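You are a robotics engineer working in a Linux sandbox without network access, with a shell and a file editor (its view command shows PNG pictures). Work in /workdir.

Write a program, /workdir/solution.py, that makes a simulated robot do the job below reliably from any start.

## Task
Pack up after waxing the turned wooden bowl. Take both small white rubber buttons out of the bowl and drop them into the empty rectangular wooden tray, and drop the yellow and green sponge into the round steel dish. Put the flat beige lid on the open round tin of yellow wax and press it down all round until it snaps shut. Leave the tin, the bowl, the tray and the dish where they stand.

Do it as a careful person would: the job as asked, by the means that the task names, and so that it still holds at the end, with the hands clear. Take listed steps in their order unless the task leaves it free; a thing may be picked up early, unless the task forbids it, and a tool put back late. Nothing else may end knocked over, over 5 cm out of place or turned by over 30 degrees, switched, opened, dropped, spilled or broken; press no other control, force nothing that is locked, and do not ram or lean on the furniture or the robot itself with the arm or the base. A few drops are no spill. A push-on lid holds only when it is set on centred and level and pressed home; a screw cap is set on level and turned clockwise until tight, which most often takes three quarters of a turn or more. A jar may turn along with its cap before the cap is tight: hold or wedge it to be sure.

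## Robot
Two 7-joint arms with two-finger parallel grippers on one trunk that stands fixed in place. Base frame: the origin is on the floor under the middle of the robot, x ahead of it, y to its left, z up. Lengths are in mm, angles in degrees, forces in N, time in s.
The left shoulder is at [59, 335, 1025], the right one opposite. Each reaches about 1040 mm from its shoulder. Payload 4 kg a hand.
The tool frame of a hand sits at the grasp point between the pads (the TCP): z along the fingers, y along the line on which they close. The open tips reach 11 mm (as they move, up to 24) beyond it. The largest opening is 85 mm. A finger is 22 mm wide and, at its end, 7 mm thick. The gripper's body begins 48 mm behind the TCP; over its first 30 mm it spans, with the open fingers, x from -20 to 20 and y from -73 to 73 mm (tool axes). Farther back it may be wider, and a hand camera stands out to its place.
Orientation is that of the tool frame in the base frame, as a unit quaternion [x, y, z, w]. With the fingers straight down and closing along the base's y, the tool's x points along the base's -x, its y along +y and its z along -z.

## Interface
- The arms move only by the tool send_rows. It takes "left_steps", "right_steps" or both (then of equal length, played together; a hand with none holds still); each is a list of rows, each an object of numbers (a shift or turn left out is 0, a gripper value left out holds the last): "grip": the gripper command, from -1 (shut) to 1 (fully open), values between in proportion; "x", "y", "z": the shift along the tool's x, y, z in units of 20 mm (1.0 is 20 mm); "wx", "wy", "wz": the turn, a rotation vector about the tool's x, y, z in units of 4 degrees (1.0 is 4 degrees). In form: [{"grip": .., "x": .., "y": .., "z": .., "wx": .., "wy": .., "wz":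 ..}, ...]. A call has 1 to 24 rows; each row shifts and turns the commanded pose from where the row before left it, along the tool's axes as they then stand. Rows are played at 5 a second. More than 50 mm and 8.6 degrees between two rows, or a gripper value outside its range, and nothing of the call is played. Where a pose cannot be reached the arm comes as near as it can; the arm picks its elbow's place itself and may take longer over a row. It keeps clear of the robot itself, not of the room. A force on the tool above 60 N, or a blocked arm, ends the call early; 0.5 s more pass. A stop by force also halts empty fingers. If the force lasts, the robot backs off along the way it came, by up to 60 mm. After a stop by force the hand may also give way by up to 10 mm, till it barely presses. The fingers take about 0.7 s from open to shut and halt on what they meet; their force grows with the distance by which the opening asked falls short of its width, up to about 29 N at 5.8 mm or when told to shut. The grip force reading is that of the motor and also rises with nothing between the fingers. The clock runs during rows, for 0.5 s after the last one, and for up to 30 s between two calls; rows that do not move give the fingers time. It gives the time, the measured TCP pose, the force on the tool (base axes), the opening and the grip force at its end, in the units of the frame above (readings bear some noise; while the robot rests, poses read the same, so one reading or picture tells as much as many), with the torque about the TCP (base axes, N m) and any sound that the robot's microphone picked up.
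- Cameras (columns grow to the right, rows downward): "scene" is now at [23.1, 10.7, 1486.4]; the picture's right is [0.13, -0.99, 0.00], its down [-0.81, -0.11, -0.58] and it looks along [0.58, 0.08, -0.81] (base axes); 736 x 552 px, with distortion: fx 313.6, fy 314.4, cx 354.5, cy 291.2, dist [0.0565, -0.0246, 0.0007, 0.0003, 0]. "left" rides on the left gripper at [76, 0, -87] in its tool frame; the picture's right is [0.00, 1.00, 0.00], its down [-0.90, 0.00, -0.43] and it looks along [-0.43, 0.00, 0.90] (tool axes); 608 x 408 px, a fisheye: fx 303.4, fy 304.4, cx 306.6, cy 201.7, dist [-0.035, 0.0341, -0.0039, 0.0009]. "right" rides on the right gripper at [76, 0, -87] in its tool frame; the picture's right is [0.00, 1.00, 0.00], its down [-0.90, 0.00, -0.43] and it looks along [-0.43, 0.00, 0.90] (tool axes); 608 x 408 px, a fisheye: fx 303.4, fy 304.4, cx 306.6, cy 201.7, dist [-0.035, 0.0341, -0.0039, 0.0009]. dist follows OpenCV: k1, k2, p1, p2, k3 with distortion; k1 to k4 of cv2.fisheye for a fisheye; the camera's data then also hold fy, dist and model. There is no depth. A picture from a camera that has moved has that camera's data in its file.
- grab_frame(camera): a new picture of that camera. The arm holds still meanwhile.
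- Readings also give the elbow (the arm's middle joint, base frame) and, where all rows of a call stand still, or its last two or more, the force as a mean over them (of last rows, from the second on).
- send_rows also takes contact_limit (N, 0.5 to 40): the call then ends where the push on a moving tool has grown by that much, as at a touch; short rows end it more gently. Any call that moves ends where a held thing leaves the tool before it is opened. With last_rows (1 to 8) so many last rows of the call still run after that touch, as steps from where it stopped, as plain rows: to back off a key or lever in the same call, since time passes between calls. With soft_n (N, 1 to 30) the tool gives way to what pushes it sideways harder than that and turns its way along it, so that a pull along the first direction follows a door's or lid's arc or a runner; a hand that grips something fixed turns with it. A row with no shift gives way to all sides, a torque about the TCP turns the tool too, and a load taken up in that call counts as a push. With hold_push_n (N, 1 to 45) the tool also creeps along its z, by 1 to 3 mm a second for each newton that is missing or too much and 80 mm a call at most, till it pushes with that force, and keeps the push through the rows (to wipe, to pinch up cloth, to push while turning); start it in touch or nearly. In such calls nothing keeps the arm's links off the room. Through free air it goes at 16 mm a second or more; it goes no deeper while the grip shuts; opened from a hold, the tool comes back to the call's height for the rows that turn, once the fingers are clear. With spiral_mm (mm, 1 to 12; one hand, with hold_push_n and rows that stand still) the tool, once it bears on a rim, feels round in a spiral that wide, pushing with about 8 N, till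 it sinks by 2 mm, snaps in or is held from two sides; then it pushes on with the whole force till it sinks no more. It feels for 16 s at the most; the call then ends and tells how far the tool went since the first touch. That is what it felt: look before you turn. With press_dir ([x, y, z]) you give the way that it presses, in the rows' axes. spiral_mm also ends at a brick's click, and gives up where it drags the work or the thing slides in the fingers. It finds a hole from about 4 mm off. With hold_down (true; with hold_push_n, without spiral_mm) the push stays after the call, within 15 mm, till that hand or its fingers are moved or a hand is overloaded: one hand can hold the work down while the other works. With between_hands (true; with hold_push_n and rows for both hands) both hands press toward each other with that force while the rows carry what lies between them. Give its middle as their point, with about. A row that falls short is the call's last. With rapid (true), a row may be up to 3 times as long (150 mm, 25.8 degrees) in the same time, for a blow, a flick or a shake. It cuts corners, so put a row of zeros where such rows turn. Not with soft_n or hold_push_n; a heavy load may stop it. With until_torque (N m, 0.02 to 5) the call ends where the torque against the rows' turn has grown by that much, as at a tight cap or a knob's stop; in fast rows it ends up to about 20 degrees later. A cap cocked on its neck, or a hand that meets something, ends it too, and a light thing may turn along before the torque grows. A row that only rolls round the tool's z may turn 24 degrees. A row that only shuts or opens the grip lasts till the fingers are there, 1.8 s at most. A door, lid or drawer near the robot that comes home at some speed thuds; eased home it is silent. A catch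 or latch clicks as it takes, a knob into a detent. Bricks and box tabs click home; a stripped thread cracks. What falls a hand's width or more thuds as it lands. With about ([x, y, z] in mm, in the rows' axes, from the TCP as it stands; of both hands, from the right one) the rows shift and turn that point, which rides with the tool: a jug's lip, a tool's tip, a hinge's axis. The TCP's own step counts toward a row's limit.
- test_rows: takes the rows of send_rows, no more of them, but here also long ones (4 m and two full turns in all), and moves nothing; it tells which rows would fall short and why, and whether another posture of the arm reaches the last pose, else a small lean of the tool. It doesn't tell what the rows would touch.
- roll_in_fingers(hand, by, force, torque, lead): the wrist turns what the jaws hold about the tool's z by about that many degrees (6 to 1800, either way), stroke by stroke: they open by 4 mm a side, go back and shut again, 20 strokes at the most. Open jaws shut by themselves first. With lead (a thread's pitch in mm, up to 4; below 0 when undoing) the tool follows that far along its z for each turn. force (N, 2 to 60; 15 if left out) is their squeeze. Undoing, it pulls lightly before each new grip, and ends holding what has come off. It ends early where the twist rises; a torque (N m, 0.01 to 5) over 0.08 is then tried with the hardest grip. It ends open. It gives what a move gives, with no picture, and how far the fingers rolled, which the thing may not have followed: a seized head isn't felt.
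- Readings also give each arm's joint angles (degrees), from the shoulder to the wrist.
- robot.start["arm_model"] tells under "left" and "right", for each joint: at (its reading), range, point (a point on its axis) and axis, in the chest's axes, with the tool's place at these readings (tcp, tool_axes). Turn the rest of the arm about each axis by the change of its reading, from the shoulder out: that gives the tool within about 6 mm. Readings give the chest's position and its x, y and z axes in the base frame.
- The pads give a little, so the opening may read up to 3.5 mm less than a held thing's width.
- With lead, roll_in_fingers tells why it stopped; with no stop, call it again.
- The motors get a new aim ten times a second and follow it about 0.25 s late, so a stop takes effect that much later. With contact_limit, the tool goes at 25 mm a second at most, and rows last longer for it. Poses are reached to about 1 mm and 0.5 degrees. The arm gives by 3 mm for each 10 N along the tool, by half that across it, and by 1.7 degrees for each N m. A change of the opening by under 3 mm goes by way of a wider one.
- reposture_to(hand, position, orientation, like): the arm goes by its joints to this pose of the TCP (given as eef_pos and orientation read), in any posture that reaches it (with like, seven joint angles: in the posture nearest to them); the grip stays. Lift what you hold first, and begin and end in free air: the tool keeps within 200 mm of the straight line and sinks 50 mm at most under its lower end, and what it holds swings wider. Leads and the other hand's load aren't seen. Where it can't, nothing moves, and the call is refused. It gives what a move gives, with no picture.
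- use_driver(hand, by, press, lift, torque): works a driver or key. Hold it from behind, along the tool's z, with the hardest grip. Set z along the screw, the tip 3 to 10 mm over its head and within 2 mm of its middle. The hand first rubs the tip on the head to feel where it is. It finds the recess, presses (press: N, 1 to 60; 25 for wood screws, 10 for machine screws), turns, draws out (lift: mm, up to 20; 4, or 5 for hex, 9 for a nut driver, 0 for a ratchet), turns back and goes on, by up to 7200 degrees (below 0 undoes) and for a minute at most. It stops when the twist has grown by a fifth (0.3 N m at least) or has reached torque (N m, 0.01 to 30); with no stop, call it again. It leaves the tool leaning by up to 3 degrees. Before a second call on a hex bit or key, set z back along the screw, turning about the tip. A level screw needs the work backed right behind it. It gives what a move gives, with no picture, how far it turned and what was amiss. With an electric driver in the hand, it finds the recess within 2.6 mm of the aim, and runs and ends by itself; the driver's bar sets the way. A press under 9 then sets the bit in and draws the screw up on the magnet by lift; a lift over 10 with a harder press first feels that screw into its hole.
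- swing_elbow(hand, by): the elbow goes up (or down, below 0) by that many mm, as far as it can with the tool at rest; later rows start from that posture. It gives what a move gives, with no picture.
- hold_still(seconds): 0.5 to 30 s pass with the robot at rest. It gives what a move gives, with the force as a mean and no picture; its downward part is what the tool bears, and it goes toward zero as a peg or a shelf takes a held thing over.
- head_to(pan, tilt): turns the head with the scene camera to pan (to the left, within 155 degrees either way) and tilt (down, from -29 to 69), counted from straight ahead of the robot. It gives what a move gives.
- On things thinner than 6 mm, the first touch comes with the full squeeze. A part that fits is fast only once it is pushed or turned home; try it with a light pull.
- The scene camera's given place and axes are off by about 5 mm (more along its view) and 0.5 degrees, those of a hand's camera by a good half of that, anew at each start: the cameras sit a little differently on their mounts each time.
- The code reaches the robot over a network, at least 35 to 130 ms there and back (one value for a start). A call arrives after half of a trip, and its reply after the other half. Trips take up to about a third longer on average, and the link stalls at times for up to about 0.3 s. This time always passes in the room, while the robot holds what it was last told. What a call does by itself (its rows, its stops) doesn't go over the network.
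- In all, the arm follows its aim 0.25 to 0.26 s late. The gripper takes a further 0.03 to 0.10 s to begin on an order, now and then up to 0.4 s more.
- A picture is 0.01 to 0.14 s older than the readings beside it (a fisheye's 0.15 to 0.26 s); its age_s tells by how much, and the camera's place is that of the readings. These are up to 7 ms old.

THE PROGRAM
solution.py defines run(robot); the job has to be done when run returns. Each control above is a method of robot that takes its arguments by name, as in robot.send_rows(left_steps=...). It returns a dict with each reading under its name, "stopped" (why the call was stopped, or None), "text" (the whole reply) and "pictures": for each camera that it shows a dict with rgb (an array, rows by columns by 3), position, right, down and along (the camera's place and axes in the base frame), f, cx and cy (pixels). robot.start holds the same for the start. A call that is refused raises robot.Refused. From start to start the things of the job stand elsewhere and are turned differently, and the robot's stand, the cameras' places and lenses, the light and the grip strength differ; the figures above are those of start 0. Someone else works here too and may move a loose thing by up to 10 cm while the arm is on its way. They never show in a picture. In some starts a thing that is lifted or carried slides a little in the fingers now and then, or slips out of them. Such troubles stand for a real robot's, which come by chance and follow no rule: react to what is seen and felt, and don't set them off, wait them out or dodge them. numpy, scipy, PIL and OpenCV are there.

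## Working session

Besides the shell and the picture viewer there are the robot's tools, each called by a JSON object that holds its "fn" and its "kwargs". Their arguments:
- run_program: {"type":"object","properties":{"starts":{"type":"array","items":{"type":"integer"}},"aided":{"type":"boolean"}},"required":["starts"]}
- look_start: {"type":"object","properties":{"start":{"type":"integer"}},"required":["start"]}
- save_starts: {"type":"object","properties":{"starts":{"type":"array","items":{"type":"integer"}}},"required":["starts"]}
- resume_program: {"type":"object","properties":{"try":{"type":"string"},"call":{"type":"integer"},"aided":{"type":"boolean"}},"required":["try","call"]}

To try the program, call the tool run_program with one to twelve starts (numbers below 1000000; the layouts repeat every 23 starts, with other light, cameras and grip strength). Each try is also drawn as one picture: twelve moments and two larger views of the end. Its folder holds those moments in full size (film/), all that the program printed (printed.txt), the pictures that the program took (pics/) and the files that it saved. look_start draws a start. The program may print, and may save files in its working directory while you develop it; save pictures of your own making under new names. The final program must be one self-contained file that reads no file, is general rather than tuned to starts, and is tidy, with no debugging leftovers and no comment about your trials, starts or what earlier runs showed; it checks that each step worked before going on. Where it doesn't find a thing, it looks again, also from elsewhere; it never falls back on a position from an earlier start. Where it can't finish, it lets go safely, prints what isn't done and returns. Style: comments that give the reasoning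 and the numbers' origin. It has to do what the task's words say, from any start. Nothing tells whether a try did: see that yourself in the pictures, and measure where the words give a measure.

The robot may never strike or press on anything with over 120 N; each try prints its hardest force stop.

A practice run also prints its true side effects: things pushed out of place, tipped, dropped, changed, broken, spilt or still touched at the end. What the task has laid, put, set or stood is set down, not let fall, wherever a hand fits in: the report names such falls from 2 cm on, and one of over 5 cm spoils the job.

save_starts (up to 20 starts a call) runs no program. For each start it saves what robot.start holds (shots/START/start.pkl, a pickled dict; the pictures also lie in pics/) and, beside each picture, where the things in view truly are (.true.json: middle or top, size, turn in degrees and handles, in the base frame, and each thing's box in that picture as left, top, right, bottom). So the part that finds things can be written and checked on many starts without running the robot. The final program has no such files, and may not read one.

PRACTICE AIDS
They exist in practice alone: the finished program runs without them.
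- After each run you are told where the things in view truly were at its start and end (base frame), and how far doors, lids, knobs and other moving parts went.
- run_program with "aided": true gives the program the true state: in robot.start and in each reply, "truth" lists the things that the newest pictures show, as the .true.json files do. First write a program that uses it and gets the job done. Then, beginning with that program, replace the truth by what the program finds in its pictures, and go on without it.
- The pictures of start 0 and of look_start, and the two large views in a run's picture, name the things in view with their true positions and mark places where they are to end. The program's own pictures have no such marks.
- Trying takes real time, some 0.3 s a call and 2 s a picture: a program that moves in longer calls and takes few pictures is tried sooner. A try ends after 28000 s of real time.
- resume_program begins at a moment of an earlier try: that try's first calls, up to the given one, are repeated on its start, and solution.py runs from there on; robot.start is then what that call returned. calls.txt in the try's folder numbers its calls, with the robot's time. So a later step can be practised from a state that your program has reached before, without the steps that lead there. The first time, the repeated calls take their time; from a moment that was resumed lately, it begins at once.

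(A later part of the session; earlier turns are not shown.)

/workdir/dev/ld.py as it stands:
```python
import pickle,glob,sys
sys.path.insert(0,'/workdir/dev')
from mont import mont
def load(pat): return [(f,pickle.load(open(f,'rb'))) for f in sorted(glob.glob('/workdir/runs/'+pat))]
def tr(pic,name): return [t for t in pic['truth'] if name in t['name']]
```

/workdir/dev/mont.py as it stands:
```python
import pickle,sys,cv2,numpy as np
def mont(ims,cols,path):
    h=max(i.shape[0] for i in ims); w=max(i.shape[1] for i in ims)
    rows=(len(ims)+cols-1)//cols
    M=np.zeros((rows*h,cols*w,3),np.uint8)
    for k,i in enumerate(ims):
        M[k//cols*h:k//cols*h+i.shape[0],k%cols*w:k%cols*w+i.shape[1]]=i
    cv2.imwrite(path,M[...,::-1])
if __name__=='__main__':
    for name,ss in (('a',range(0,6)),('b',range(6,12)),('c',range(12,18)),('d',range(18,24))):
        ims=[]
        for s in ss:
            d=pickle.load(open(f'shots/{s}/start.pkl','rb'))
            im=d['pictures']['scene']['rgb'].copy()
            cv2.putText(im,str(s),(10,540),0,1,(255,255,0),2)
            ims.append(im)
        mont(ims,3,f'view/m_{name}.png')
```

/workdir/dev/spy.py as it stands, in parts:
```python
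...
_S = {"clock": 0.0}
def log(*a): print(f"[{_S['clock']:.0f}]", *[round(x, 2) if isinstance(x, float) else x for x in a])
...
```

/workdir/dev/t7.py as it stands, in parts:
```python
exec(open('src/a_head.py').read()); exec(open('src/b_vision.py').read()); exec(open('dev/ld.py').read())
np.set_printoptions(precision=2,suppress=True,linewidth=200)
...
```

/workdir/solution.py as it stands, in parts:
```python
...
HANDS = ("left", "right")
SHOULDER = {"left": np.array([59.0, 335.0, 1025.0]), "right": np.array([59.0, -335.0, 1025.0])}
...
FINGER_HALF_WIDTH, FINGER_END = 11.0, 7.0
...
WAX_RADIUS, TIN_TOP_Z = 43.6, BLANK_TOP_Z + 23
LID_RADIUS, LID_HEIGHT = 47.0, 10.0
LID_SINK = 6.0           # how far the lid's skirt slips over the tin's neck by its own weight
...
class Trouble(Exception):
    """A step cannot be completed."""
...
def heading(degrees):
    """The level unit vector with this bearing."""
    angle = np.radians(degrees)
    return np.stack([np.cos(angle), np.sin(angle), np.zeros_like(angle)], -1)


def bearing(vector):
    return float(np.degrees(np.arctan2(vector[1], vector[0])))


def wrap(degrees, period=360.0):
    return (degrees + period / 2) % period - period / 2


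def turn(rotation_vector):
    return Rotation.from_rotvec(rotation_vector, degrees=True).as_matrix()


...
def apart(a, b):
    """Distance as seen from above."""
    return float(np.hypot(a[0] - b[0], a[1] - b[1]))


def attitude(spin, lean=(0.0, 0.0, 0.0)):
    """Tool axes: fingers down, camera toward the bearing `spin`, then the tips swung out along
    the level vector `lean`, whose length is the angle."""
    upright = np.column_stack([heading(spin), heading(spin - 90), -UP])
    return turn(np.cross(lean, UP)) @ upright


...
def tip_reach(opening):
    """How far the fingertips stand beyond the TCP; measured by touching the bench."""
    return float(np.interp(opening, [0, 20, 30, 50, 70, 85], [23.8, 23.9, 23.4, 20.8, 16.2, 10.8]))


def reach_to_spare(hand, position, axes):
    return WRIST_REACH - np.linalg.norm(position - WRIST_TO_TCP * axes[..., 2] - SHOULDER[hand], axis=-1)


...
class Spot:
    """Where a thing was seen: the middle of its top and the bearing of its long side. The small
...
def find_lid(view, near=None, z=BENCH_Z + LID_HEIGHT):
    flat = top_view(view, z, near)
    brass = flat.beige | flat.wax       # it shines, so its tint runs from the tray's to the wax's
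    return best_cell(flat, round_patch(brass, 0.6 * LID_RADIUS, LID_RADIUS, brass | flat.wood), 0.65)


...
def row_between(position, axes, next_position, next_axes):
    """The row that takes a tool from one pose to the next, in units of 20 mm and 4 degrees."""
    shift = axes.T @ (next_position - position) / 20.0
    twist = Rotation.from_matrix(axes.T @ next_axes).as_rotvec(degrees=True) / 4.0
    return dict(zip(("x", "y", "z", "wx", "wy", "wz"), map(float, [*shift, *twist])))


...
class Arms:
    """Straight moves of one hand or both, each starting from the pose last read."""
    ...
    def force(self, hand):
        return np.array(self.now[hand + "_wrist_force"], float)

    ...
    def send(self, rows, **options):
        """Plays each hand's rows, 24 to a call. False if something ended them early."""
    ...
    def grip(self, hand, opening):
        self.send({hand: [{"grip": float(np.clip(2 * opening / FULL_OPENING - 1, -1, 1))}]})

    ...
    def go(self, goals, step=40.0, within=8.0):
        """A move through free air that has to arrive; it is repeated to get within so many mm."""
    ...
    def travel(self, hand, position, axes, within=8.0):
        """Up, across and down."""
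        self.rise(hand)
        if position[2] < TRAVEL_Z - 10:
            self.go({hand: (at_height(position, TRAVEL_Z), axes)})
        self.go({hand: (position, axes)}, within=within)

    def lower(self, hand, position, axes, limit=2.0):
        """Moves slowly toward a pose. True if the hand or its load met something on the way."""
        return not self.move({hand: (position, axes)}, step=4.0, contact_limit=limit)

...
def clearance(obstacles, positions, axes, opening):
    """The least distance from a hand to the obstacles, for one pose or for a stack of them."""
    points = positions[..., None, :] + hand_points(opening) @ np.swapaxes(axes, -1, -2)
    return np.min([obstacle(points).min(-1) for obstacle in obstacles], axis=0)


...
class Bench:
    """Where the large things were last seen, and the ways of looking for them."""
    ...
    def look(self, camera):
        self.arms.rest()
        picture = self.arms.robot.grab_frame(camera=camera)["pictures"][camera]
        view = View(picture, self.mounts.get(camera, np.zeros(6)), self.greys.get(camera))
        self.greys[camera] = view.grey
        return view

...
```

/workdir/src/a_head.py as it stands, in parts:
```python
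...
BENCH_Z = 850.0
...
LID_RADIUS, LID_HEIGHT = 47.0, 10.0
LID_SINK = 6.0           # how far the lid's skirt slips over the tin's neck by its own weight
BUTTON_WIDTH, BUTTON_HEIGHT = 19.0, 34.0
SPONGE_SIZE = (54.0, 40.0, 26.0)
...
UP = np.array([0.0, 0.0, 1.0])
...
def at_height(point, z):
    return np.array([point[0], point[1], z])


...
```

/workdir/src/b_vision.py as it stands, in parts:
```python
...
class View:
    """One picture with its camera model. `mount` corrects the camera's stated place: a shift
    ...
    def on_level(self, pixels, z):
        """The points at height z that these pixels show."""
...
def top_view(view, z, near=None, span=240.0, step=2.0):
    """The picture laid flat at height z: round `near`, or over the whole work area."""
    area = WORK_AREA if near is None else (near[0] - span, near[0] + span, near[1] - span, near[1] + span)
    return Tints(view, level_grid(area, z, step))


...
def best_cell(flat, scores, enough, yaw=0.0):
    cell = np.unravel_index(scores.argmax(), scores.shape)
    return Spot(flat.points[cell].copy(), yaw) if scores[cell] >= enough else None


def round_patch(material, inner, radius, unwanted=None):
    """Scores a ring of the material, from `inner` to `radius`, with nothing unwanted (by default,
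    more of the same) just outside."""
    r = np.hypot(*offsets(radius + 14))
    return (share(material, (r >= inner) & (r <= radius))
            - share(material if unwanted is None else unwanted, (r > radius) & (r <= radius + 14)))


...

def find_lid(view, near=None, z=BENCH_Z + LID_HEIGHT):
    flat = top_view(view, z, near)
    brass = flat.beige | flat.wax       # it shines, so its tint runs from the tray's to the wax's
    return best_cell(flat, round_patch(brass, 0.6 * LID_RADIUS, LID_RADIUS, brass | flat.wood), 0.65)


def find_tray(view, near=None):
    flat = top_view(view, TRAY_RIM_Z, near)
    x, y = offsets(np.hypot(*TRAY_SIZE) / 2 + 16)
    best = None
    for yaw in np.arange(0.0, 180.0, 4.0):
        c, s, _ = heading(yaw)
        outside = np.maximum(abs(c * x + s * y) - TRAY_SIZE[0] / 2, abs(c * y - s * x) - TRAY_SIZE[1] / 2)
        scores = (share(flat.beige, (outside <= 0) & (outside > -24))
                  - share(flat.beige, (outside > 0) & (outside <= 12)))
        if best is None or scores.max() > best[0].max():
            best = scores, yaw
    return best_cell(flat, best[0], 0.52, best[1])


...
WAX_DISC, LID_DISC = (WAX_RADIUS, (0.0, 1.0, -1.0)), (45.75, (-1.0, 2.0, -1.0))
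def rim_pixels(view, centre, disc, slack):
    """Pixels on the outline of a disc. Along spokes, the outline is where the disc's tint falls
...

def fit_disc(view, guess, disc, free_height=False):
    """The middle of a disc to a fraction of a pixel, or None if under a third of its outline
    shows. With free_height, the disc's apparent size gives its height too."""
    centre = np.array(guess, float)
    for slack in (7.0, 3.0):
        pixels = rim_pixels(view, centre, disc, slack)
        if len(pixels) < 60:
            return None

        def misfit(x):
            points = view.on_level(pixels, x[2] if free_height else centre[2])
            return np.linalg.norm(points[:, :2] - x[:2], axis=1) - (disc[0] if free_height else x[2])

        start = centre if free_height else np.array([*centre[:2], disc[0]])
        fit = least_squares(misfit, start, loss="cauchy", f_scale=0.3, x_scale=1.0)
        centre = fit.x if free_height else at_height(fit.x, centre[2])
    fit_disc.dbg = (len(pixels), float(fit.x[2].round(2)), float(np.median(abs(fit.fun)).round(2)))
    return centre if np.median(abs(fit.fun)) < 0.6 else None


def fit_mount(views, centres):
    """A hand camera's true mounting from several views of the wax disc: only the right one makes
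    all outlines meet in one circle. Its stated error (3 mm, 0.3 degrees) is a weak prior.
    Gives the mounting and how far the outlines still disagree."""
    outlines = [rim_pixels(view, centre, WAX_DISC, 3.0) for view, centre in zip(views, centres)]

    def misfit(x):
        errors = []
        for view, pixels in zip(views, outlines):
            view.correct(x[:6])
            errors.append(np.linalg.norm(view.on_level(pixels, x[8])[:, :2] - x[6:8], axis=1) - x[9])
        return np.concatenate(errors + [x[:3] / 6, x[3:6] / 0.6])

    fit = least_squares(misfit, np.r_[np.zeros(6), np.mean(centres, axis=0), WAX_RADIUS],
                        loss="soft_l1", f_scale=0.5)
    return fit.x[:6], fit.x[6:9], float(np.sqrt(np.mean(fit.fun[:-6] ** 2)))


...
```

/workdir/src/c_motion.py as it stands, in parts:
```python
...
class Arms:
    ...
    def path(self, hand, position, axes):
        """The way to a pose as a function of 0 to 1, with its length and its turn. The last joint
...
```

```bash
cd /workdir; python3 - <<'E'
import re
s=open('src/b_vision.py').read()
old=s[s.index('def fit_disc('):s.index('def fit_mount(')]
new='''def fit_disc(view, guess, disc):
    """The middle of a level disc at a known height, to a fraction of a pixel. None if under a
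    third of its outline shows."""
    centre = np.array(guess, float)
    for slack in (7.0, 3.0):
        pixels = rim_pixels(view, centre, disc, slack)
        if len(pixels) < 60:
            return None
        points = view.on_level(pixels, centre[2])[:, :2]
        fit = least_squares(lambda x: np.linalg.norm(points - x[:2], axis=1) - x[2], [*centre[:2], disc[0]],
                            loss="cauchy", f_scale=0.3)
        centre = at_height(fit.x, centre[2])
    return centre if np.median(abs(fit.fun)) < 0.6 else None


def fit_lid(view, guess):
    """From close by, the lid's outline gives its height and its slant too. Returns the middle of
    its top and a level vector that points uphill, whose length is the slope; or None."""
    pose = np.array([*guess, 0.0, 0.0])
    for slack, levelling in ((8.0, 30.0), (5.0, 3.0), (4.0, 0.0)):     # the slant is let go by stages
        pixels = rim_pixels(view, pose[:3], LID_DISC, slack)
        if len(pixels) < 60:
            return None
        rays = view.on_level(pixels, pose[2]) - view.eye

        def misfit(x):
            normal = UP - at_height(x[3:], 0.0)
            points = view.eye + rays * ((x[:3] - view.eye) @ normal / (rays @ normal))[:, None]
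            return np.r_[np.linalg.norm(points - x[:3], axis=1) - LID_DISC[0], levelling * x[3:]]

        fit = least_squares(misfit, pose, loss="soft_l1" if levelling else "cauchy", f_scale=0.2,
                            x_scale=[1, 1, 1, 0.02, 0.02])
        pose = fit.x
    return (pose[:3], at_height(pose[3:], 0.0)) if np.median(abs(fit.fun)) < 0.4 else None


'''
s=s.replace(old,new)
open('src/b_vision.py','w').write(s)
E
cat > dev/t12.py <<'E'
for f in 'a_head b_vision'.split(): exec(open(f'src/{f}.py').read())
exec(open('dev/ld.py').read())
np.set_printoptions(precision=2,suppress=True,linewidth=200)
M=np.array([3.3, -0.8, 6.7, 0, 0.2, -0.5])
rng=np.random.default_rng(0)
for f,p in load('013_start5/snap_0[567]*right*')+load('015*/snap*right*')+load('016*/snap_0[012]*right*'):
    v=View(p,M); l=tr(p,'wax tin lid')[0]; top=np.array(l['centre'])+5*UP
    R=[fit_lid(v,top+rng.uniform(-4,4,3)*[1,1,1.5]) for k in range(6)]
    ok=[np.r_[r[0],np.degrees(r[1][:2])] for r in R if r]
    print(f[14:-10],l['tilt'],l['centre'],len(ok),np.median(ok,0),np.ptp(ok,axis=0))
E
python3 dev/t12.py
```

```text
013_start5/snap_054 0 [580.0, -290.0, 855.0] 6 [ 579.84 -290.1   859.25   -0.85    1.25] [0.03 0.06 0.03 0.11 0.2 ]
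013_start5/snap_068 5 [627.0, -97.0, 950.0] 6 [626.62 -95.96 954.11   1.25  -4.39] [0.05 0.09 0.03 0.16 0.21]
013_start5/snap_071 0 [627.0, -97.0, 953.0] 6 [626.7  -96.31 957.11  -0.5    0.59] [0.03 0.07 0.05 0.12 0.2 ]
013_start5/snap_074 0 [627.0, -97.0, 953.0] 6 [626.79 -96.36 957.05  -0.71   0.67] [0.07 0.06 0.02 0.11 0.13]
015_start5/snap_011 6 [626.0, -95.0, 941.0] 6 [625.58 -95.05 945.19   5.05  -2.43] [0.07 0.08 0.03 0.17 0.21]
015_start5/snap_022 6 [626.0, -93.0, 942.0] 6 [624.91 -93.08 945.89   4.25  -3.91] [0.1  0.11 0.03 0.24 0.24]
015_start5/snap_033 2 [627.0, -97.0, 943.0] 6 [627.   -96.34 947.44   0.74   0.89] [0.03 0.07 0.04 0.08 0.16]
015_start5/snap_044 2 [628.0, -95.0, 942.0] 6 [627.86 -94.32 946.48   1.39  -0.67] [0.07 0.07 0.03 0.18 0.14]
015_start5/snap_055 2 [625.0, -96.0, 943.0] 6 [624.62 -95.2  946.85   1.36   0.46] [0.05 0.06 0.03 0.13 0.16]
015_start5/snap_066 4 [625.0, -92.0, 944.0] 6 [624.61 -91.97 947.87   2.83  -2.2 ] [0.06 0.07 0.03 0.14 0.15]
015_start5/snap_077 1 [626.0, -98.0, 944.0] 6 [625.59 -97.52 947.75   0.37   0.31] [0.06 0.12 0.06 0.14 0.28]
015_start5/snap_089 1 [630.0, -95.0, 944.0] 6 [629.82 -94.29 948.17   0.49  -0.27] [0.06 0.05 0.02 0.16 0.11]
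015_start5/snap_100 2 [623.0, -96.0, 944.0] 6 [623.08 -96.08 948.26   0.94  -0.92] [0.08 0.06 0.04 0.21 0.18]
015_start5/snap_111 2 [626.0, -95.0, 943.0] 6 [625.34 -94.57 947.22   0.75  -1.04] [0.05 0.09 0.04 0.15 0.26]
016_start5/snap_002 0 [626.0, -96.0, 952.0] 6 [625.59 -95.65 956.66  -0.5    0.13] [0.08 0.06 0.05 0.21 0.17]
016_start5/snap_005 0 [627.0, -96.0, 946.0] 6 [627.15 -95.91 950.17  -0.45  -0.09] [0.06 0.11 0.06 0.16 0.3 ]
016_start5/snap_008 1 [628.0, -96.0, 943.0] 6 [627.54 -95.36 947.02   0.42   0.01] [0.02 0.07 0.03 0.11 0.16]
016_start5/snap_011 6 [625.0, -95.0, 941.0] 6 [625.02 -95.   945.56   5.06  -0.43] [0.06 0.04 0.02 0.14 0.12]
016_start5/snap_022 0 [632.0, -91.0, 937.0] 6 [631.67 -90.61 941.79   0.39   1.5 ] [0.14 0.11 0.09 0.43 0.31]
```

```bash
cd /workdir; cp src/g_lid.py dev/g_lid_old.py; cat > src/g_lid.py <<'E'


# ================================ The lid ================================

# The lid is 94 mm wide and a gripper opens to 85, so it is held at three points of its side: by
# the edges of the right hand's two parted pads, and across from them by one left fingertip. The
# left hand leans far over, as the two hands would not fit side by side.
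NEST_OPENING, PROP_OPENING, PROP_LEAN = 50.0, 14.0, 46.0
NEST_DEPTH = FINGER_HALF_WIDTH + np.sqrt(LID_RADIUS ** 2 - (NEST_OPENING / 2) ** 2)    # TCP to lid's axis
HOLD_SPAN = NEST_DEPTH - FINGER_HALF_WIDTH + LID_RADIUS     # from the pads' edges to the left fingertip
TIP_LIFT = 1.0          # the fingertips stay this far above the lid's underside
LID_SQUEEZE = 8.0
LID_ON_Z = TIN_TOP_Z + LID_HEIGHT - LID_SINK    # the lid's top when it sits on the neck
ASKEW = 2.0             # a lid caught on the rim stands 3.5 to 6 mm higher than that
LID_PRESS = 20.0        # well over the 8 N at which it snaps


def lid_hold(foot, line, gap=0.0):
    """Both hands' poses round a lid whose underside has its middle at `foot`. `line` is the
    bearing from the right hand to the left one."""
    out, lean = heading(line), np.radians(PROP_LEAN)
    nest = foot - (NEST_DEPTH + gap) * out + (tip_reach(NEST_OPENING) + TIP_LIFT) * UP
    axes = attitude(line + 90, -PROP_LEAN * out)
    edge = foot + (LID_RADIUS + gap) * out + (TIP_LIFT + FINGER_END * np.sin(lean)) * UP
    prop = edge - tip_reach(PROP_OPENING) * axes[:, 2] - PROP_OPENING / 2 * (np.cos(lean) * out - np.sin(lean) * UP)
    return {"left": (prop, axes), "right": (nest, attitude(line))}


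def choose_line(foot, obstacles, liked):
    """The bearing for the hold that both arms reach and that keeps both hands clear."""
    def merit(line):
        poses = lid_hold(foot, line, 8.0)
        room = min(clearance(obstacles, *poses[hand], opening)
                   for hand, opening in zip(HANDS, (PROP_OPENING, NEST_OPENING)))
        spare = min(reach_to_spare(hand, *poses[hand]) for hand in HANDS)
        return min(room, 12.0) + min(spare, 10.0) - 0.05 * abs(line - liked)
    return max(np.arange(70.0, 161.0, 5.0), key=merit)


def shift_rows(arms, hand, shift, count, spin=0.0):
    axes = arms.pose(hand)[1]
    poses = [(t * shift, turn(t * spin * UP) @ axes) for t in np.linspace(0, 1, count + 1)]
    return [row_between(*a, *b) for a, b in zip(poses, poses[1:])]


def shift_hands(arms, left, right, count=3):
    """Small steps from the poses last commanded, which keep up the squeeze on the lid."""
    arms.send({hand: shift_rows(arms, hand, shift, count) for hand, shift in zip(HANDS, (left, right))})


def held_line(arms):
    return bearing(arms.pose("right")[1][:, 0])


def held_foot(arms):
    """The middle of the held lid's underside, as the right hand's pose tells it."""
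    position, axes = arms.pose("right")
    return position + axes @ (NEST_DEPTH, 0.0, tip_reach(NEST_OPENING) + TIP_LIFT)


def carry(arms, foot, spin=0.0, rows=1):
    """Takes the lid to a place, and turns it, while the hands keep pressing toward each other."""
    shift = foot - held_foot(arms)
    count = int(np.ceil(max(rows, np.linalg.norm(shift) / 10.0, abs(spin) / 2.0)))
    position, axes = arms.pose("right")
    if not arms.send({hand: shift_rows(arms, hand, shift, count, spin) for hand in HANDS}, between_hands=True,
                     hold_push_n=LID_SQUEEZE, about=(axes.T @ (held_foot(arms) - position)).tolist()):
        raise Trouble(f"the carry ended early: {arms.now['stopped']}")


def level_lid(bench):
    """Checks that the lid is held, and takes out the slant that creeps in as it is carried.
    Gives the middle of its top."""
    arms = bench.arms
    for _ in range(3):
        seen = fit_lid(bench.look("right"), held_foot(arms) + LID_HEIGHT * UP)
        if seen is None:
            raise Trouble("the lid is not between the hands")
        top, uphill = seen
        sag = -HOLD_SPAN * uphill @ heading(held_line(arms))
        log("  held", top, np.degrees(uphill[:2]), "sag", float(sag), "dz", arms.pose("left")[0][2] - arms.pose("right")[0][2], "foot", held_foot(arms), T("wax tin lid"))
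        if abs(sag) < 2.0:
            break
        shift_hands(arms, np.clip(sag, -8, 8) * UP, 0 * UP)
    return top


def let_go_of_lid(arms):
    out = heading(held_line(arms))
    shift_hands(arms, 12 * out, -12 * out, 4)


def inspect_lid(bench):
    """The middle of the top and the slant of a lid that lies on the tin, or None. The camera is
    40 mm off the lid's axis: enough to show the slant, too little to show the lid's side."""
    arms = bench.arms
    axes = attitude(bearing(bench.things["tin"].at - SHOULDER["right"]))
    near = at_height(bench.things["tin"].at, LID_ON_Z + 3)
    for _ in range(2):
        arms.travel("right", near - axes @ (45.0, 25.0, tip_reach(0) + 14), axes)
        view = bench.look("right")
        spot = find_lid(view, near, near[2])
        seen = spot and fit_lid(view, spot.at)
        if not spot or apart(spot.at, near) < 10:
            break
        near = spot.at
    log("inspect", spot and spot.at, seen and (seen[0], np.degrees(seen[1][:2])), T("tin"))
    return seen


def nudge_lid(arms, top, way):
    """A lid that misses the neck by a millimetre tips, with its low side hooked over the rim.
    Pushed from that side it drops on, and only then takes the tin along by a little."""
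    front = bearing(top - SHOULDER["right"])
    axes = attitude(front + wrap(bearing(way) - front, 180))
    touch = at_height(top, TIN_TOP_Z - 4 + tip_reach(0)) - (LID_RADIUS + FINGER_HALF_WIDTH) * way
    arms.go({"right": (touch - 6 * way + 24 * UP, axes)}, step=20.0, within=2.0)
    if arms.lower("right", touch - 6 * way, axes):
        return
    arms.go({"right": (touch + 4.5 * way, axes)}, step=2.0)
    log("  nudged", arms.pose("right")[0] - touch, arms.force("right"))
    arms.go({"right": (touch - 4 * way, axes)}, step=4.0)
    arms.go({"right": (touch - 4 * way + 24 * UP, axes)}, step=12.0)


def T(name):
    return [(t["centre"], t["tilt"]) for t in _S.get("truth", []) if name in t["name"]]
E
cat > dev/e10.py <<'E'


def run(robot):
    arms = Arms(robot); bench = Bench(arms)
    bench.mounts["right"] = np.array([3.3, -0.8, 6.7, 0, 0.2, -0.5]); tin = np.array([627.1, -95.8, 939.0])
    line = 105.; u = heading(105); v = heading(15)
    for d in OFFS(u, v):
        bench.things["tin"] = Spot(tin)
        for k in range(4):
            top = level_lid(bench); e = at_height(tin + d, 951) - top
            if np.linalg.norm(e[:2]) < 0.4 and abs(e[2]) < 1.5: break
            shift_hands(arms, e, e, 2)
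        e = (943 - top[2]) * UP; shift_hands(arms, e, e, 4)
        seen = fit_lid(bench.look("right"), at_height(top, 945))
        log("d", d, "down", seen[0] - tin, np.degrees(seen[1]), arms.force("left") + arms.force("right"), T("tin"))
        let_go_of_lid(arms)
        arms.go({"left": lid_hold(tin + 60 * UP, line, 170)["left"], "right": lid_hold(tin + 25 * UP, line, 12)["right"]})
        arms.grip("right", 0)
        for k in range(4):
            top, up = inspect_lid(bench)
            if top[2] < 944: break
            nudge_lid(arms, top, up / np.linalg.norm(up))
        foot = top - 10 * UP
        tin = at_height(top, 939) if top[2] < 944 else tin
        arms.grip("right", 50)
        arms.go(lid_hold(foot + 25 * UP, line, 6), step=20, within=2)
        arms.go(lid_hold(foot + 0.5 * UP, line, 5), step=10, within=1); arms.go(lid_hold(foot + 0.5 * UP, line, 0), step=3, within=1)
        carry(arms, held_foot(arms), rows=10); carry(arms, held_foot(arms) + 10 * UP, rows=5)
OFFS = lambda u, v: [0 * u, 0*u, 2 * u, -2 * u, 2 * v, 4 * u, -4 * v, -4 * u]
E
cat src/[a-g]*.py dev/e10.py dev/spy.py > solution.py
```

```text
(no output)
```

{"fn": "resume_program", "kwargs": {"try": "013_start5", "call": 72, "aided": true}}

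```text
start 5: the program crashed; ended at 133 s after 16 calls; force stops 0; side effects: none; picture: runs/017_start5/film.png
truly, at the start (base frame, mm): tin of beeswax polish middle [628.0, -96.0, 927.0], turned -147.0 degrees; rubber gripping button middle [728.0, 180.0, 874.0], turned -90.0 degrees; button tray middle [692.0, 447.0, 863.0], turned -1.0 degrees; rubber gripping button middle [772.0, 180.0, 874.0], turned -90.0 degrees; waxing sponge middle [750.0, 132.0, 870.0]; steel parts dish middle [830.0, -120.0, 873.0], turned -90.0 degrees; drilled plywood strip middle [600.0, -550.0, 858.0], turned -90.0 degrees; turned cherry bowl middle [750.0, 150.0, 882.0], turned -90.0 degrees
truly, at the end (base frame, mm): tin of beeswax polish middle [626.0, -95.0, 927.0], turned -147.0 degrees; rubber gripping button middle [728.0, 180.0, 874.0], turned -90.0 degrees; button tray middle [692.0, 447.0, 863.0], turned -1.0 degrees; rubber gripping button middle [772.0, 180.0, 874.0], turned -90.0 degrees; waxing sponge middle [750.0, 132.0, 870.0]; steel parts dish middle [830.0, -120.0, 873.0], turned -90.0 degrees; wax tin lid middle [626.0, -95.0, 937.0], turned -112.0 degrees; cherry bowl blank middle [630.0, -100.0, 882.0], turned -90.0 degrees; turned cherry bowl middle [750.0, 150.0, 882.0], turned -90.0 degrees; tool drawer middle [679.0, 100.0, 719.0], slid to 0.0 (shut 0.0, open 330.0); drilled plywood strip middle [785.0, -350.0, 858.0], turned -94.0 degrees; third plywood jaw middle [959.0, 135.0, 935.0], slid to 0.0 (shut 0.0, open 18.0); finishing drawer middle [679.0, -440.0, 719.0], slid to 0.0 (shut 0.0, open 330.0); fourth plywood jaw middle [1010.0, 13.0, 935.0], slid to -0.0 (shut 0.0, open 18.0)
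truly, parts that move: tool drawer slides from 0 (shut) to 330 (open) mm: 0 at the start, 0 to 0 on the way, 0 at the end; slotted anvil plate turns from 0 (shut) to 270 (open) degrees: 0 at the start, 0 to 0 on the way, 0 at the end; press ram slides from 0 (shut) to 29 (open) mm: 0 at the start, 0 to 0 on the way, 0 at the end; finishing drawer slides from 0 (shut) to 330 (open) mm: 0 at the start, 0 to 0 on the way, 0 at the end; third plywood jaw slides from 0 (shut) to 18 (open) mm: 0 at the start, 0 to 0 on the way, 0 at the end; fourth plywood jaw slides from 0 (shut) to 18 (open) mm: -0 at the start, -0 to -0 on the way, -0 at the end
[118]   held [625.6 -95.6 956.6] [-0.6  0.1] sag -0.39 dz 5.7 foot [624.9 -95.1 946.1] [([626.0, -96.0, 952.0], 0)]
[120]   held [627.1 -95.7 951.4] [-0.5  0.3] sag -0.64 dz 5.6 foot [626.6 -95.4 941.2] [([627.0, -96.0, 947.0], 0)]
[123] d [-0.  0.  0.] down [-0.3  0.4  6.4] [ 3.3 -0.7  0. ] [-1.1 -0.7  3.7] [([628.0, -96.0, 927.0], 0), ([627.0, -96.0, 941.0], 4)]
[125] STOP 9 stopped in row 4 (right hand): the held thing left the tool; the commanded pose is now the measured one
[133] inspect None None [([626.0, -95.0, 927.0], 0), ([626.0, -95.0, 937.0], 0)]
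Traceback (most recent call last):
  File "solution.py", line 1080, in run
    def run(robot): _run(_Spy(robot))
                    ~~~~^^^^^^^^^^^^^
  File "solution.py", line 1035, in run
    top, up = inspect_lid(bench)
    ^^^^^^^
TypeError: cannot unpack non-iterable NoneType object
```

```bash
cd /workdir; ls runs/017_start5/ runs/017_start5/pics | head -30; python3 - <<'E'
import sys; sys.path.insert(0,'dev')
exec(open('dev/ld.py').read())
mont([p['rgb'] for f,p in load('017*/snap*.pkl')][-2:],2,'view/a.png')
E
```

```text
runs/017_start5/:
calls.txt
film
film.png
pics
printed.txt
snap_002_right.pkl
snap_005_right.pkl
snap_008_right.pkl
snap_016_right.pkl
solution.py

runs/017_start5/pics:
093_right.json
093_right.png
096_right.json
096_right.png
100_right.json
100_right.png
109_right.json
109_right.png
```

View /workdir/view/a.png

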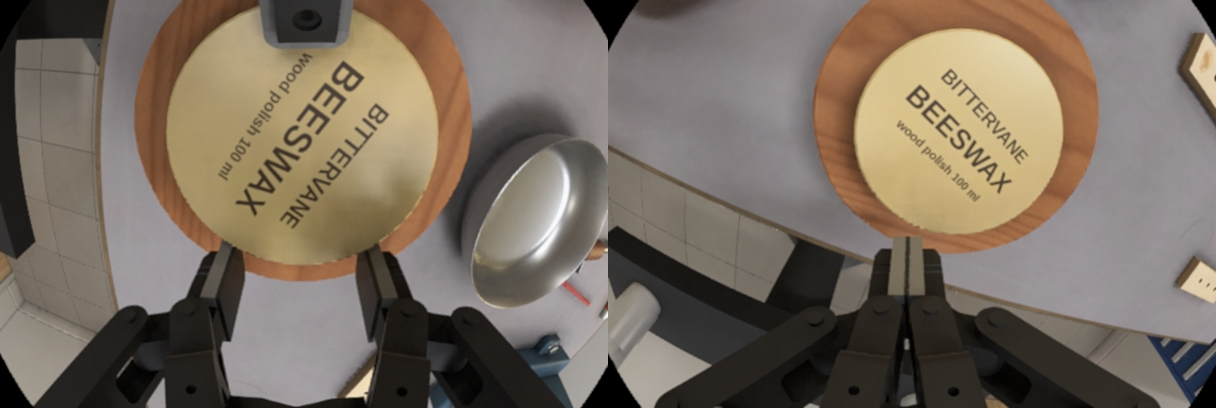

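```bash
cd /workdir; python3 - <<'E'
s=open('src/b_vision.py').read()
old=s[s.index('def find_lid('):s.index('def find_tray(')]
new='''def find_lid(view, near=None, on_tin=False):
    """The lid shines, so its tint runs from the tray's to the wax's. Until it is on the tin, a
    disc with wood round it is the wax."""
    flat = top_view(view, LID_ON_Z if on_tin else BENCH_Z + LID_HEIGHT, near)
    brass = flat.beige | flat.wax
    unwanted = brass if on_tin else brass | flat.wood
    return best_cell(flat, round_patch(brass, 0.6 * LID_RADIUS, LID_RADIUS, unwanted), 0.65)


'''
s=s.replace(old,new); open('src/b_vision.py','w').write(s)
s=open('src/a_head.py').read()
s=s.replace("""LID_SINK = 6.0           # how far the lid's skirt slips over the tin's neck by its own weight
""","""LID_ON_Z = TIN_TOP_Z + 4     # the lid's top once its skirt has slipped over the tin's neck
""")
open('src/a_head.py','w').write(s)
s=open('src/g_lid.py').read()
s=s.replace("""LID_ON_Z = TIN_TOP_Z + LID_HEIGHT - LID_SINK    # the lid's top when it sits on the neck
""","").replace("find_lid(view, near, near[2])","find_lid(view, near, on_tin=True)")
open('src/g_lid.py','w').write(s)
E
cat src/[a-g]*.py dev/e10.py dev/spy.py > solution.py
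```

```text
(no output)
```

{"fn": "resume_program", "kwargs": {"try": "013_start5", "call": 72, "aided": true}}

```text
start 5: the program ran to its end; ended at 543 s after 366 calls; force stops 0; side effects: wax tin lid is still touched; picture: runs/018_start5/film.png
truly, at the start (base frame, mm): tin of beeswax polish middle [628.0, -96.0, 927.0], turned -147.0 degrees; rubber gripping button middle [728.0, 180.0, 874.0], turned -90.0 degrees; button tray middle [692.0, 447.0, 863.0], turned -1.0 degrees; rubber gripping button middle [772.0, 180.0, 874.0], turned -90.0 degrees; waxing sponge middle [750.0, 132.0, 870.0]; steel parts dish middle [830.0, -120.0, 873.0], turned -90.0 degrees; drilled plywood strip middle [600.0, -550.0, 858.0], turned -90.0 degrees; turned cherry bowl middle [750.0, 150.0, 882.0], turned -90.0 degrees
truly, at the end (base frame, mm): tin of beeswax polish middle [634.0, -108.0, 927.0], turned -147.0 degrees; rubber gripping button middle [728.0, 180.0, 874.0], turned -90.0 degrees; button tray middle [692.0, 447.0, 863.0], turned -1.0 degrees; rubber gripping button middle [772.0, 180.0, 874.0], turned -90.0 degrees; waxing sponge middle [750.0, 132.0, 870.0]; steel parts dish middle [830.0, -120.0, 873.0], turned -90.0 degrees; wax tin lid middle [633.0, -109.0, 946.0], turned -112.0 degrees; cherry bowl blank middle [630.0, -100.0, 882.0], turned -90.0 degrees; turned cherry bowl middle [750.0, 150.0, 882.0], turned -90.0 degrees; drilled plywood strip middle [785.0, -350.0, 858.0], turned -94.0 degrees; tool drawer middle [679.0, 100.0, 719.0], slid to 0.0 (shut 0.0, open 330.0); slotted anvil plate middle [935.0, -361.0, 898.0], turned to 0.0 degrees (shut 0.0, open 270.0); long chuck key middle [1046.0, -123.0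, 859.0], turned -82.0 degrees; press ram middle [949.0, -360.0, 1054.0], slid to 0.0 (shut 0.0, open 29.0); finishing drawer middle [679.0, -440.0, 719.0], slid to 0.0 (shut 0.0, open 330.0); pencil middle [1020.0, -200.0, 854.0], turned -15.0 degrees
truly, parts that move: tool drawer slides from 0 (shut) to 330 (open) mm: 0 at the start, 0 to 0 on the way, 0 at the end; slotted anvil plate turns from 0 (shut) to 270 (open) degrees: 0 at the start, 0 to 0 on the way, 0 at the end; press ram slides from 0 (shut) to 29 (open) mm: 0 at the start, 0 to 0 on the way, 0 at the end; finishing drawer slides from 0 (shut) to 330 (open) mm: 0 at the start, 0 to 0 on the way, 0 at the end; third plywood jaw slides from 0 (shut) to 18 (open) mm: 0 at the start, 0 to 0 on the way, 0 at the end; fourth plywood jaw slides from 0 (shut) to 18 (open) mm: -0 at the start, -0 to -0 on the way, -0 at the end
631.0, -103.0, 949.0], 8)]
[434]   held [ 630.4 -102.7  957.2] [ 0.2 -0.2] sag 0.34 dz 11.9 foot [ 630.  -102.1  944.4] [([630.0, -103.0, 953.0], 1)]
[436]   held [ 624.9 -105.3  950.8] [ 0.7 -1. ] sag 1.68 dz 10.5 foot [ 624.9 -104.8  938.5] [([625.0, -106.0, 947.0], 2)]
[438]   held [ 626.  -104.4  951. ] [ 0.1 -0.3] sag 0.44 dz 11.9 foot [ 625.5 -103.9  938.4] [([626.0, -105.0, 947.0], 1)]
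[440]   held [ 625.6 -104.5  950.8] [ 0.3 -0.4] sag 0.68 dz 11.6 foot [ 625.2 -103.8  938.1] [([626.0, -105.0, 947.0], 2)]
[443] d [-3.9 -1.  -0. ] down [-3.9 -1.   9.5] [ 1.3 -0.9  0. ] [-3.6  0.2 12.8] [([631.0, -104.0, 926.0], 0), ([625.0, -105.0, 944.0], 3)]
[453] MOVED tin of beeswax polish [ 631. -104.  926.] -> [ 632. -110.  927.] since 443.2 hands [251, 76]
[453] MOVED wax tin lid [ 625. -105.  944.] -> [ 625. -110.  942.] since 443.2 hands [244, 60]
[453] inspect [ 627.1 -111.5  942. ] (array([ 624.8, -109.4,  946. ]), array([ 8. , -0.2])) [([632.0, -110.0, 927.0], 0), ([625.0, -110.0, 942.0], 10)]
[459]   nudged [ 3.6  0.9 -0.8] [-0.4  0.8 -0.5]
[465] inspect [ 629.1 -111.5  942. ] (array([ 627.9, -109.9,  946.1]), array([6.6, 0.4])) [([632.0, -110.0, 927.0], 0), ([628.0, -111.0, 942.0], 9)]
[470]   nudged [ 4.5 -0.7  0.8] [0.5 0.6 0.5]
[477] inspect [ 631.1 -109.5  942. ] (array([ 631.3, -109.8,  941.6]), array([-0.1,  0.1])) [([632.0, -110.0, 927.0], 0), ([632.0, -110.0, 937.0], 0)]
[493]   held [ 632.8 -109.1  951.1] [ 0.1 -0.5] sag 0.82 dz 3.2 foot [ 632.8 -108.2  942.4] [([633.0, -109.0, 947.0], 2)]
[495]   held [ 632.7 -113.1  950.6] [ 0.  -0.8] sag 1.22 dz 3.1 foot [ 632.4 -112.5  942.4] [([633.0, -113.0, 947.0], 2)]
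[498]   held [ 631.6 -113.4  951.3] [ 0.5 -2.1] sag 3.24 dz 1.5 foot [ 631.7 -113.   943.6] [([632.0, -114.0, 947.0], 3)]
[500]   held [ 632.  -113.8  953.2] [-0.6  0.4] sag -0.8 dz 5.3 foot [ 631.7 -113.3  943.7] [([632.0, -114.0, 949.0], 0)]
[503]   held [ 632.2 -113.8  951.3] [-0.6  0.8] sag -1.4 dz 5.5 foot [ 631.4 -113.1  941.9] [([632.0, -114.0, 947.0], 0)]
[505] d [ 1.  -3.9 -0. ] down [ 1.1 -4.6  8.1] [-0.4  2.2  0. ] [-0.1  1.1  7.9] [([633.0, -110.0, 927.0], 0), ([633.0, -115.0, 943.0], 2)]
[516] inspect [ 631.3 -111.8  942. ] (array([ 630.7, -112.4,  945.5]), array([2.4, 6.7])) [([633.0, -109.0, 927.0], 0), ([631.0, -113.0, 941.0], 8)]
[523]   nudged [2.9 3.8 0.7] [ 0.3 -0.4  0.1]
[530] inspect [ 633.3 -107.8  942. ] (array([ 632. , -108.6,  941.6]), array([0.2, 0.3])) [([633.0, -109.0, 927.0], 0), ([633.0, -109.0, 937.0], 0)]
```

```bash
cd /workdir; grep -v -e "held \[" -e MOVED runs/018_start5/printed.txt | sed 's/array//g' | cut -c1-200
```

```text
[123] d [-0.  0.  0.] down [-0.5  0.3  6.6] [ 3.3 -0.8  0. ] [-1.2 -1.9  4.3] [([628.0, -96.0, 927.0], 0), ([627.0, -96.0, 941.0], 4)]
[125] STOP 9 stopped in row 4 (right hand): the held thing left the tool; the commanded pose is now the measured one
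[133] inspect [627.1 -95.8 942. ] (([625.6, -95.5, 941.6]), ([0.1, 0.4])) [([626.0, -96.0, 927.0], 0), ([626.0, -96.0, 937.0], 0)]
[162] d [-0.  0.  0.] down [ 0.5 -0.3  6.5] [ 3.7 -1.   0. ] [-0.1  1.2  3.2] [([628.0, -97.0, 927.0], 0), ([626.0, -96.0, 941.0], 4)]
[173] inspect [625.6 -95.5 942. ] (([623.3, -95. , 945.3]), ([ 5.6, -1.3])) [([627.0, -96.0, 927.0], 0), ([624.0, -95.0, 941.0], 6)]
[179]   nudged [ 5.5 -1.   0.2] [ 0.1 -0.6  0.2]
[186] inspect [627.6 -95.5 942. ] (([627.5, -95.7, 941.5]), ([0.3, 0.3])) [([628.0, -96.0, 927.0], 0), ([628.0, -96.0, 937.0], 0)]
[213] d [-0.5  1.9  0. ] down [-0.6  2.1  7.6] [ 1.8 -1.4  0. ] [1.  0.5 6.9] [([629.0, -96.0, 927.0], 0), ([627.0, -94.0, 942.0], 3)]
[224] inspect [627.5 -97.7 942. ] (([625.5, -95.1, 945.7]), ([ 6.4, -4.8])) [([630.0, -98.0, 927.0], 0), ([627.0, -96.0, 941.0], 8)]
[230]   nudged [ 2.4 -4.   0.1] [ 0.  -1.1  0.4]
[237] inspect [629.5 -97.7 942. ] (([628.2, -96.8, 944.1]), ([ 2.2, -4.5])) [([630.0, -98.0, 927.0], 0), ([629.0, -97.0, 940.0], 5)]
[245]   nudged [ 2.1 -4.9 -0.3] [ 0.3  0.4 -0.2]
[253] inspect [631.5 -99.7 942. ] (([ 630. , -100.4,  941.8]), ([0. , 0.3])) [([631.0, -101.0, 927.0], 0), ([631.0, -101.0, 937.0], 0)]
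[278] d [ 0.5 -1.9 -0. ] down [ 0.8 -2.6  7.9] [-0.   1.4  0. ] [-1.4  1.1  6.4] [([632.0, -101.0, 927.0], 0), ([631.0, -103.0, 943.0], 1)]
[289] inspect [ 630.  -100.4  942. ] (([ 629.3, -102. ,  945.2]), ([2.6, 4.5])) [([631.0, -101.0, 927.0], 0), ([630.0, -102.0, 941.0], 6)]
[295]   nudged [1.9 4.2 1.4] [-0.1 -0.5  0.6]
[302] inspect [632.  -98.4 942. ] (([630.9, -98.5, 941.6]), ([0. , 0.4])) [([631.0, -99.0, 927.0], 0), ([632.0, -99.0, 937.0], 0)]
[324] d [1.9 0.5 0. ] down [1.9 0.8 6.3] [-5.4 -4.2  0. ] [ 0.6 -1.3  1.3] [([631.0, -99.0, 927.0], 0), ([632.0, -98.0, 941.0], 6)]
[325] STOP 181 stopped in row 4 (right hand): the held thing left the tool; the commanded pose is now the measured one
[333] inspect [628.9 -98.5 942. ] (([631.1, -97. , 944.3]), ([-5. , -1.9])) [([630.0, -98.0, 927.0], 0), ([632.0, -97.0, 940.0], 6)]
[340]   nudged [-3.5 -1.3 -0.6] [0.2 0.4 0.7]
[346] inspect [626.9 -98.5 942. ] (([626.7, -98.7, 941.8]), ([0. , 0.2])) [([628.0, -99.0, 927.0], 0), ([628.0, -99.0, 937.0], 0)]
[375] d [-1.   3.9  0. ] down [0.1 3.2 8. ] [ 0.4 -1.9  0. ] [-0.6  1.3  6.5] [([629.0, -100.0, 927.0], 0), ([627.0, -96.0, 943.0], 3)]
[386] inspect [ 626.7 -100.7  942. ] (([624.9, -97.6, 946. ]), ([ 5.5, -7.3])) [([629.0, -103.0, 927.0], 0), ([626.0, -98.0, 942.0], 9)]
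[394]   nudged [ 3.4 -4.1 -0.6] [0.5 0.  0.7]
[401] inspect [ 628.7 -104.7  942. ] (([ 626.8, -100.6,  945.7]), ([ 5. , -6.4])) [([630.0, -104.0, 927.0], 0), ([628.0, -101.0, 941.0], 8)]
[408]   nudged [ 2.3 -4.4  0.4] [-0.3  0.2 -0.7]
[416] inspect [ 628.7 -104.7  942. ] (([ 629.1, -103.5,  943.8]), ([ 2.4, -4.4])) [([630.0, -105.0, 927.0], 0), ([630.0, -104.0, 940.0], 5)]
[443] d [-3.9 -1.  -0. ] down [-3.9 -1.   9.5] [ 1.3 -0.9  0. ] [-3.6  0.2 12.8] [([631.0, -104.0, 926.0], 0), ([625.0, -105.0, 944.0], 3)]
[453] inspect [ 627.1 -111.5  942. ] (([ 624.8, -109.4,  946. ]), ([ 8. , -0.2])) [([632.0, -110.0, 927.0], 0), ([625.0, -110.0, 942.0], 10)]
[459]   nudged [ 3.6  0.9 -0.8] [-0.4  0.8 -0.5]
[465] inspect [ 629.1 -111.5  942. ] (([ 627.9, -109.9,  946.1]), ([6.6, 0.4])) [([632.0, -110.0, 927.0], 0), ([628.0, -111.0, 942.0], 9)]
[470]   nudged [ 4.5 -0.7  0.8] [0.5 0.6 0.5]
[477] inspect [ 631.1 -109.5  942. ] (([ 631.3, -109.8,  941.6]), ([-0.1,  0.1])) [([632.0, -110.0, 927.0], 0), ([632.0, -110.0, 937.0], 0)]
[505] d [ 1.  -3.9 -0. ] down [ 1.1 -4.6  8.1] [-0.4  2.2  0. ] [-0.1  1.1  7.9] [([633.0, -110.0, 927.0], 0), ([633.0, -115.0, 943.0], 2)]
[516] inspect [ 631.3 -111.8  942. ] (([ 630.7, -112.4,  945.5]), ([2.4, 6.7])) [([633.0, -109.0, 927.0], 0), ([631.0, -113.0, 941.0], 8)]
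[523]   nudged [2.9 3.8 0.7] [ 0.3 -0.4  0.1]
[530] inspect [ 633.3 -107.8  942. ] (([ 632. , -108.6,  941.6]), ([0.2, 0.3])) [([633.0, -109.0, 927.0], 0), ([633.0, -109.0, 937.0], 0)]
```

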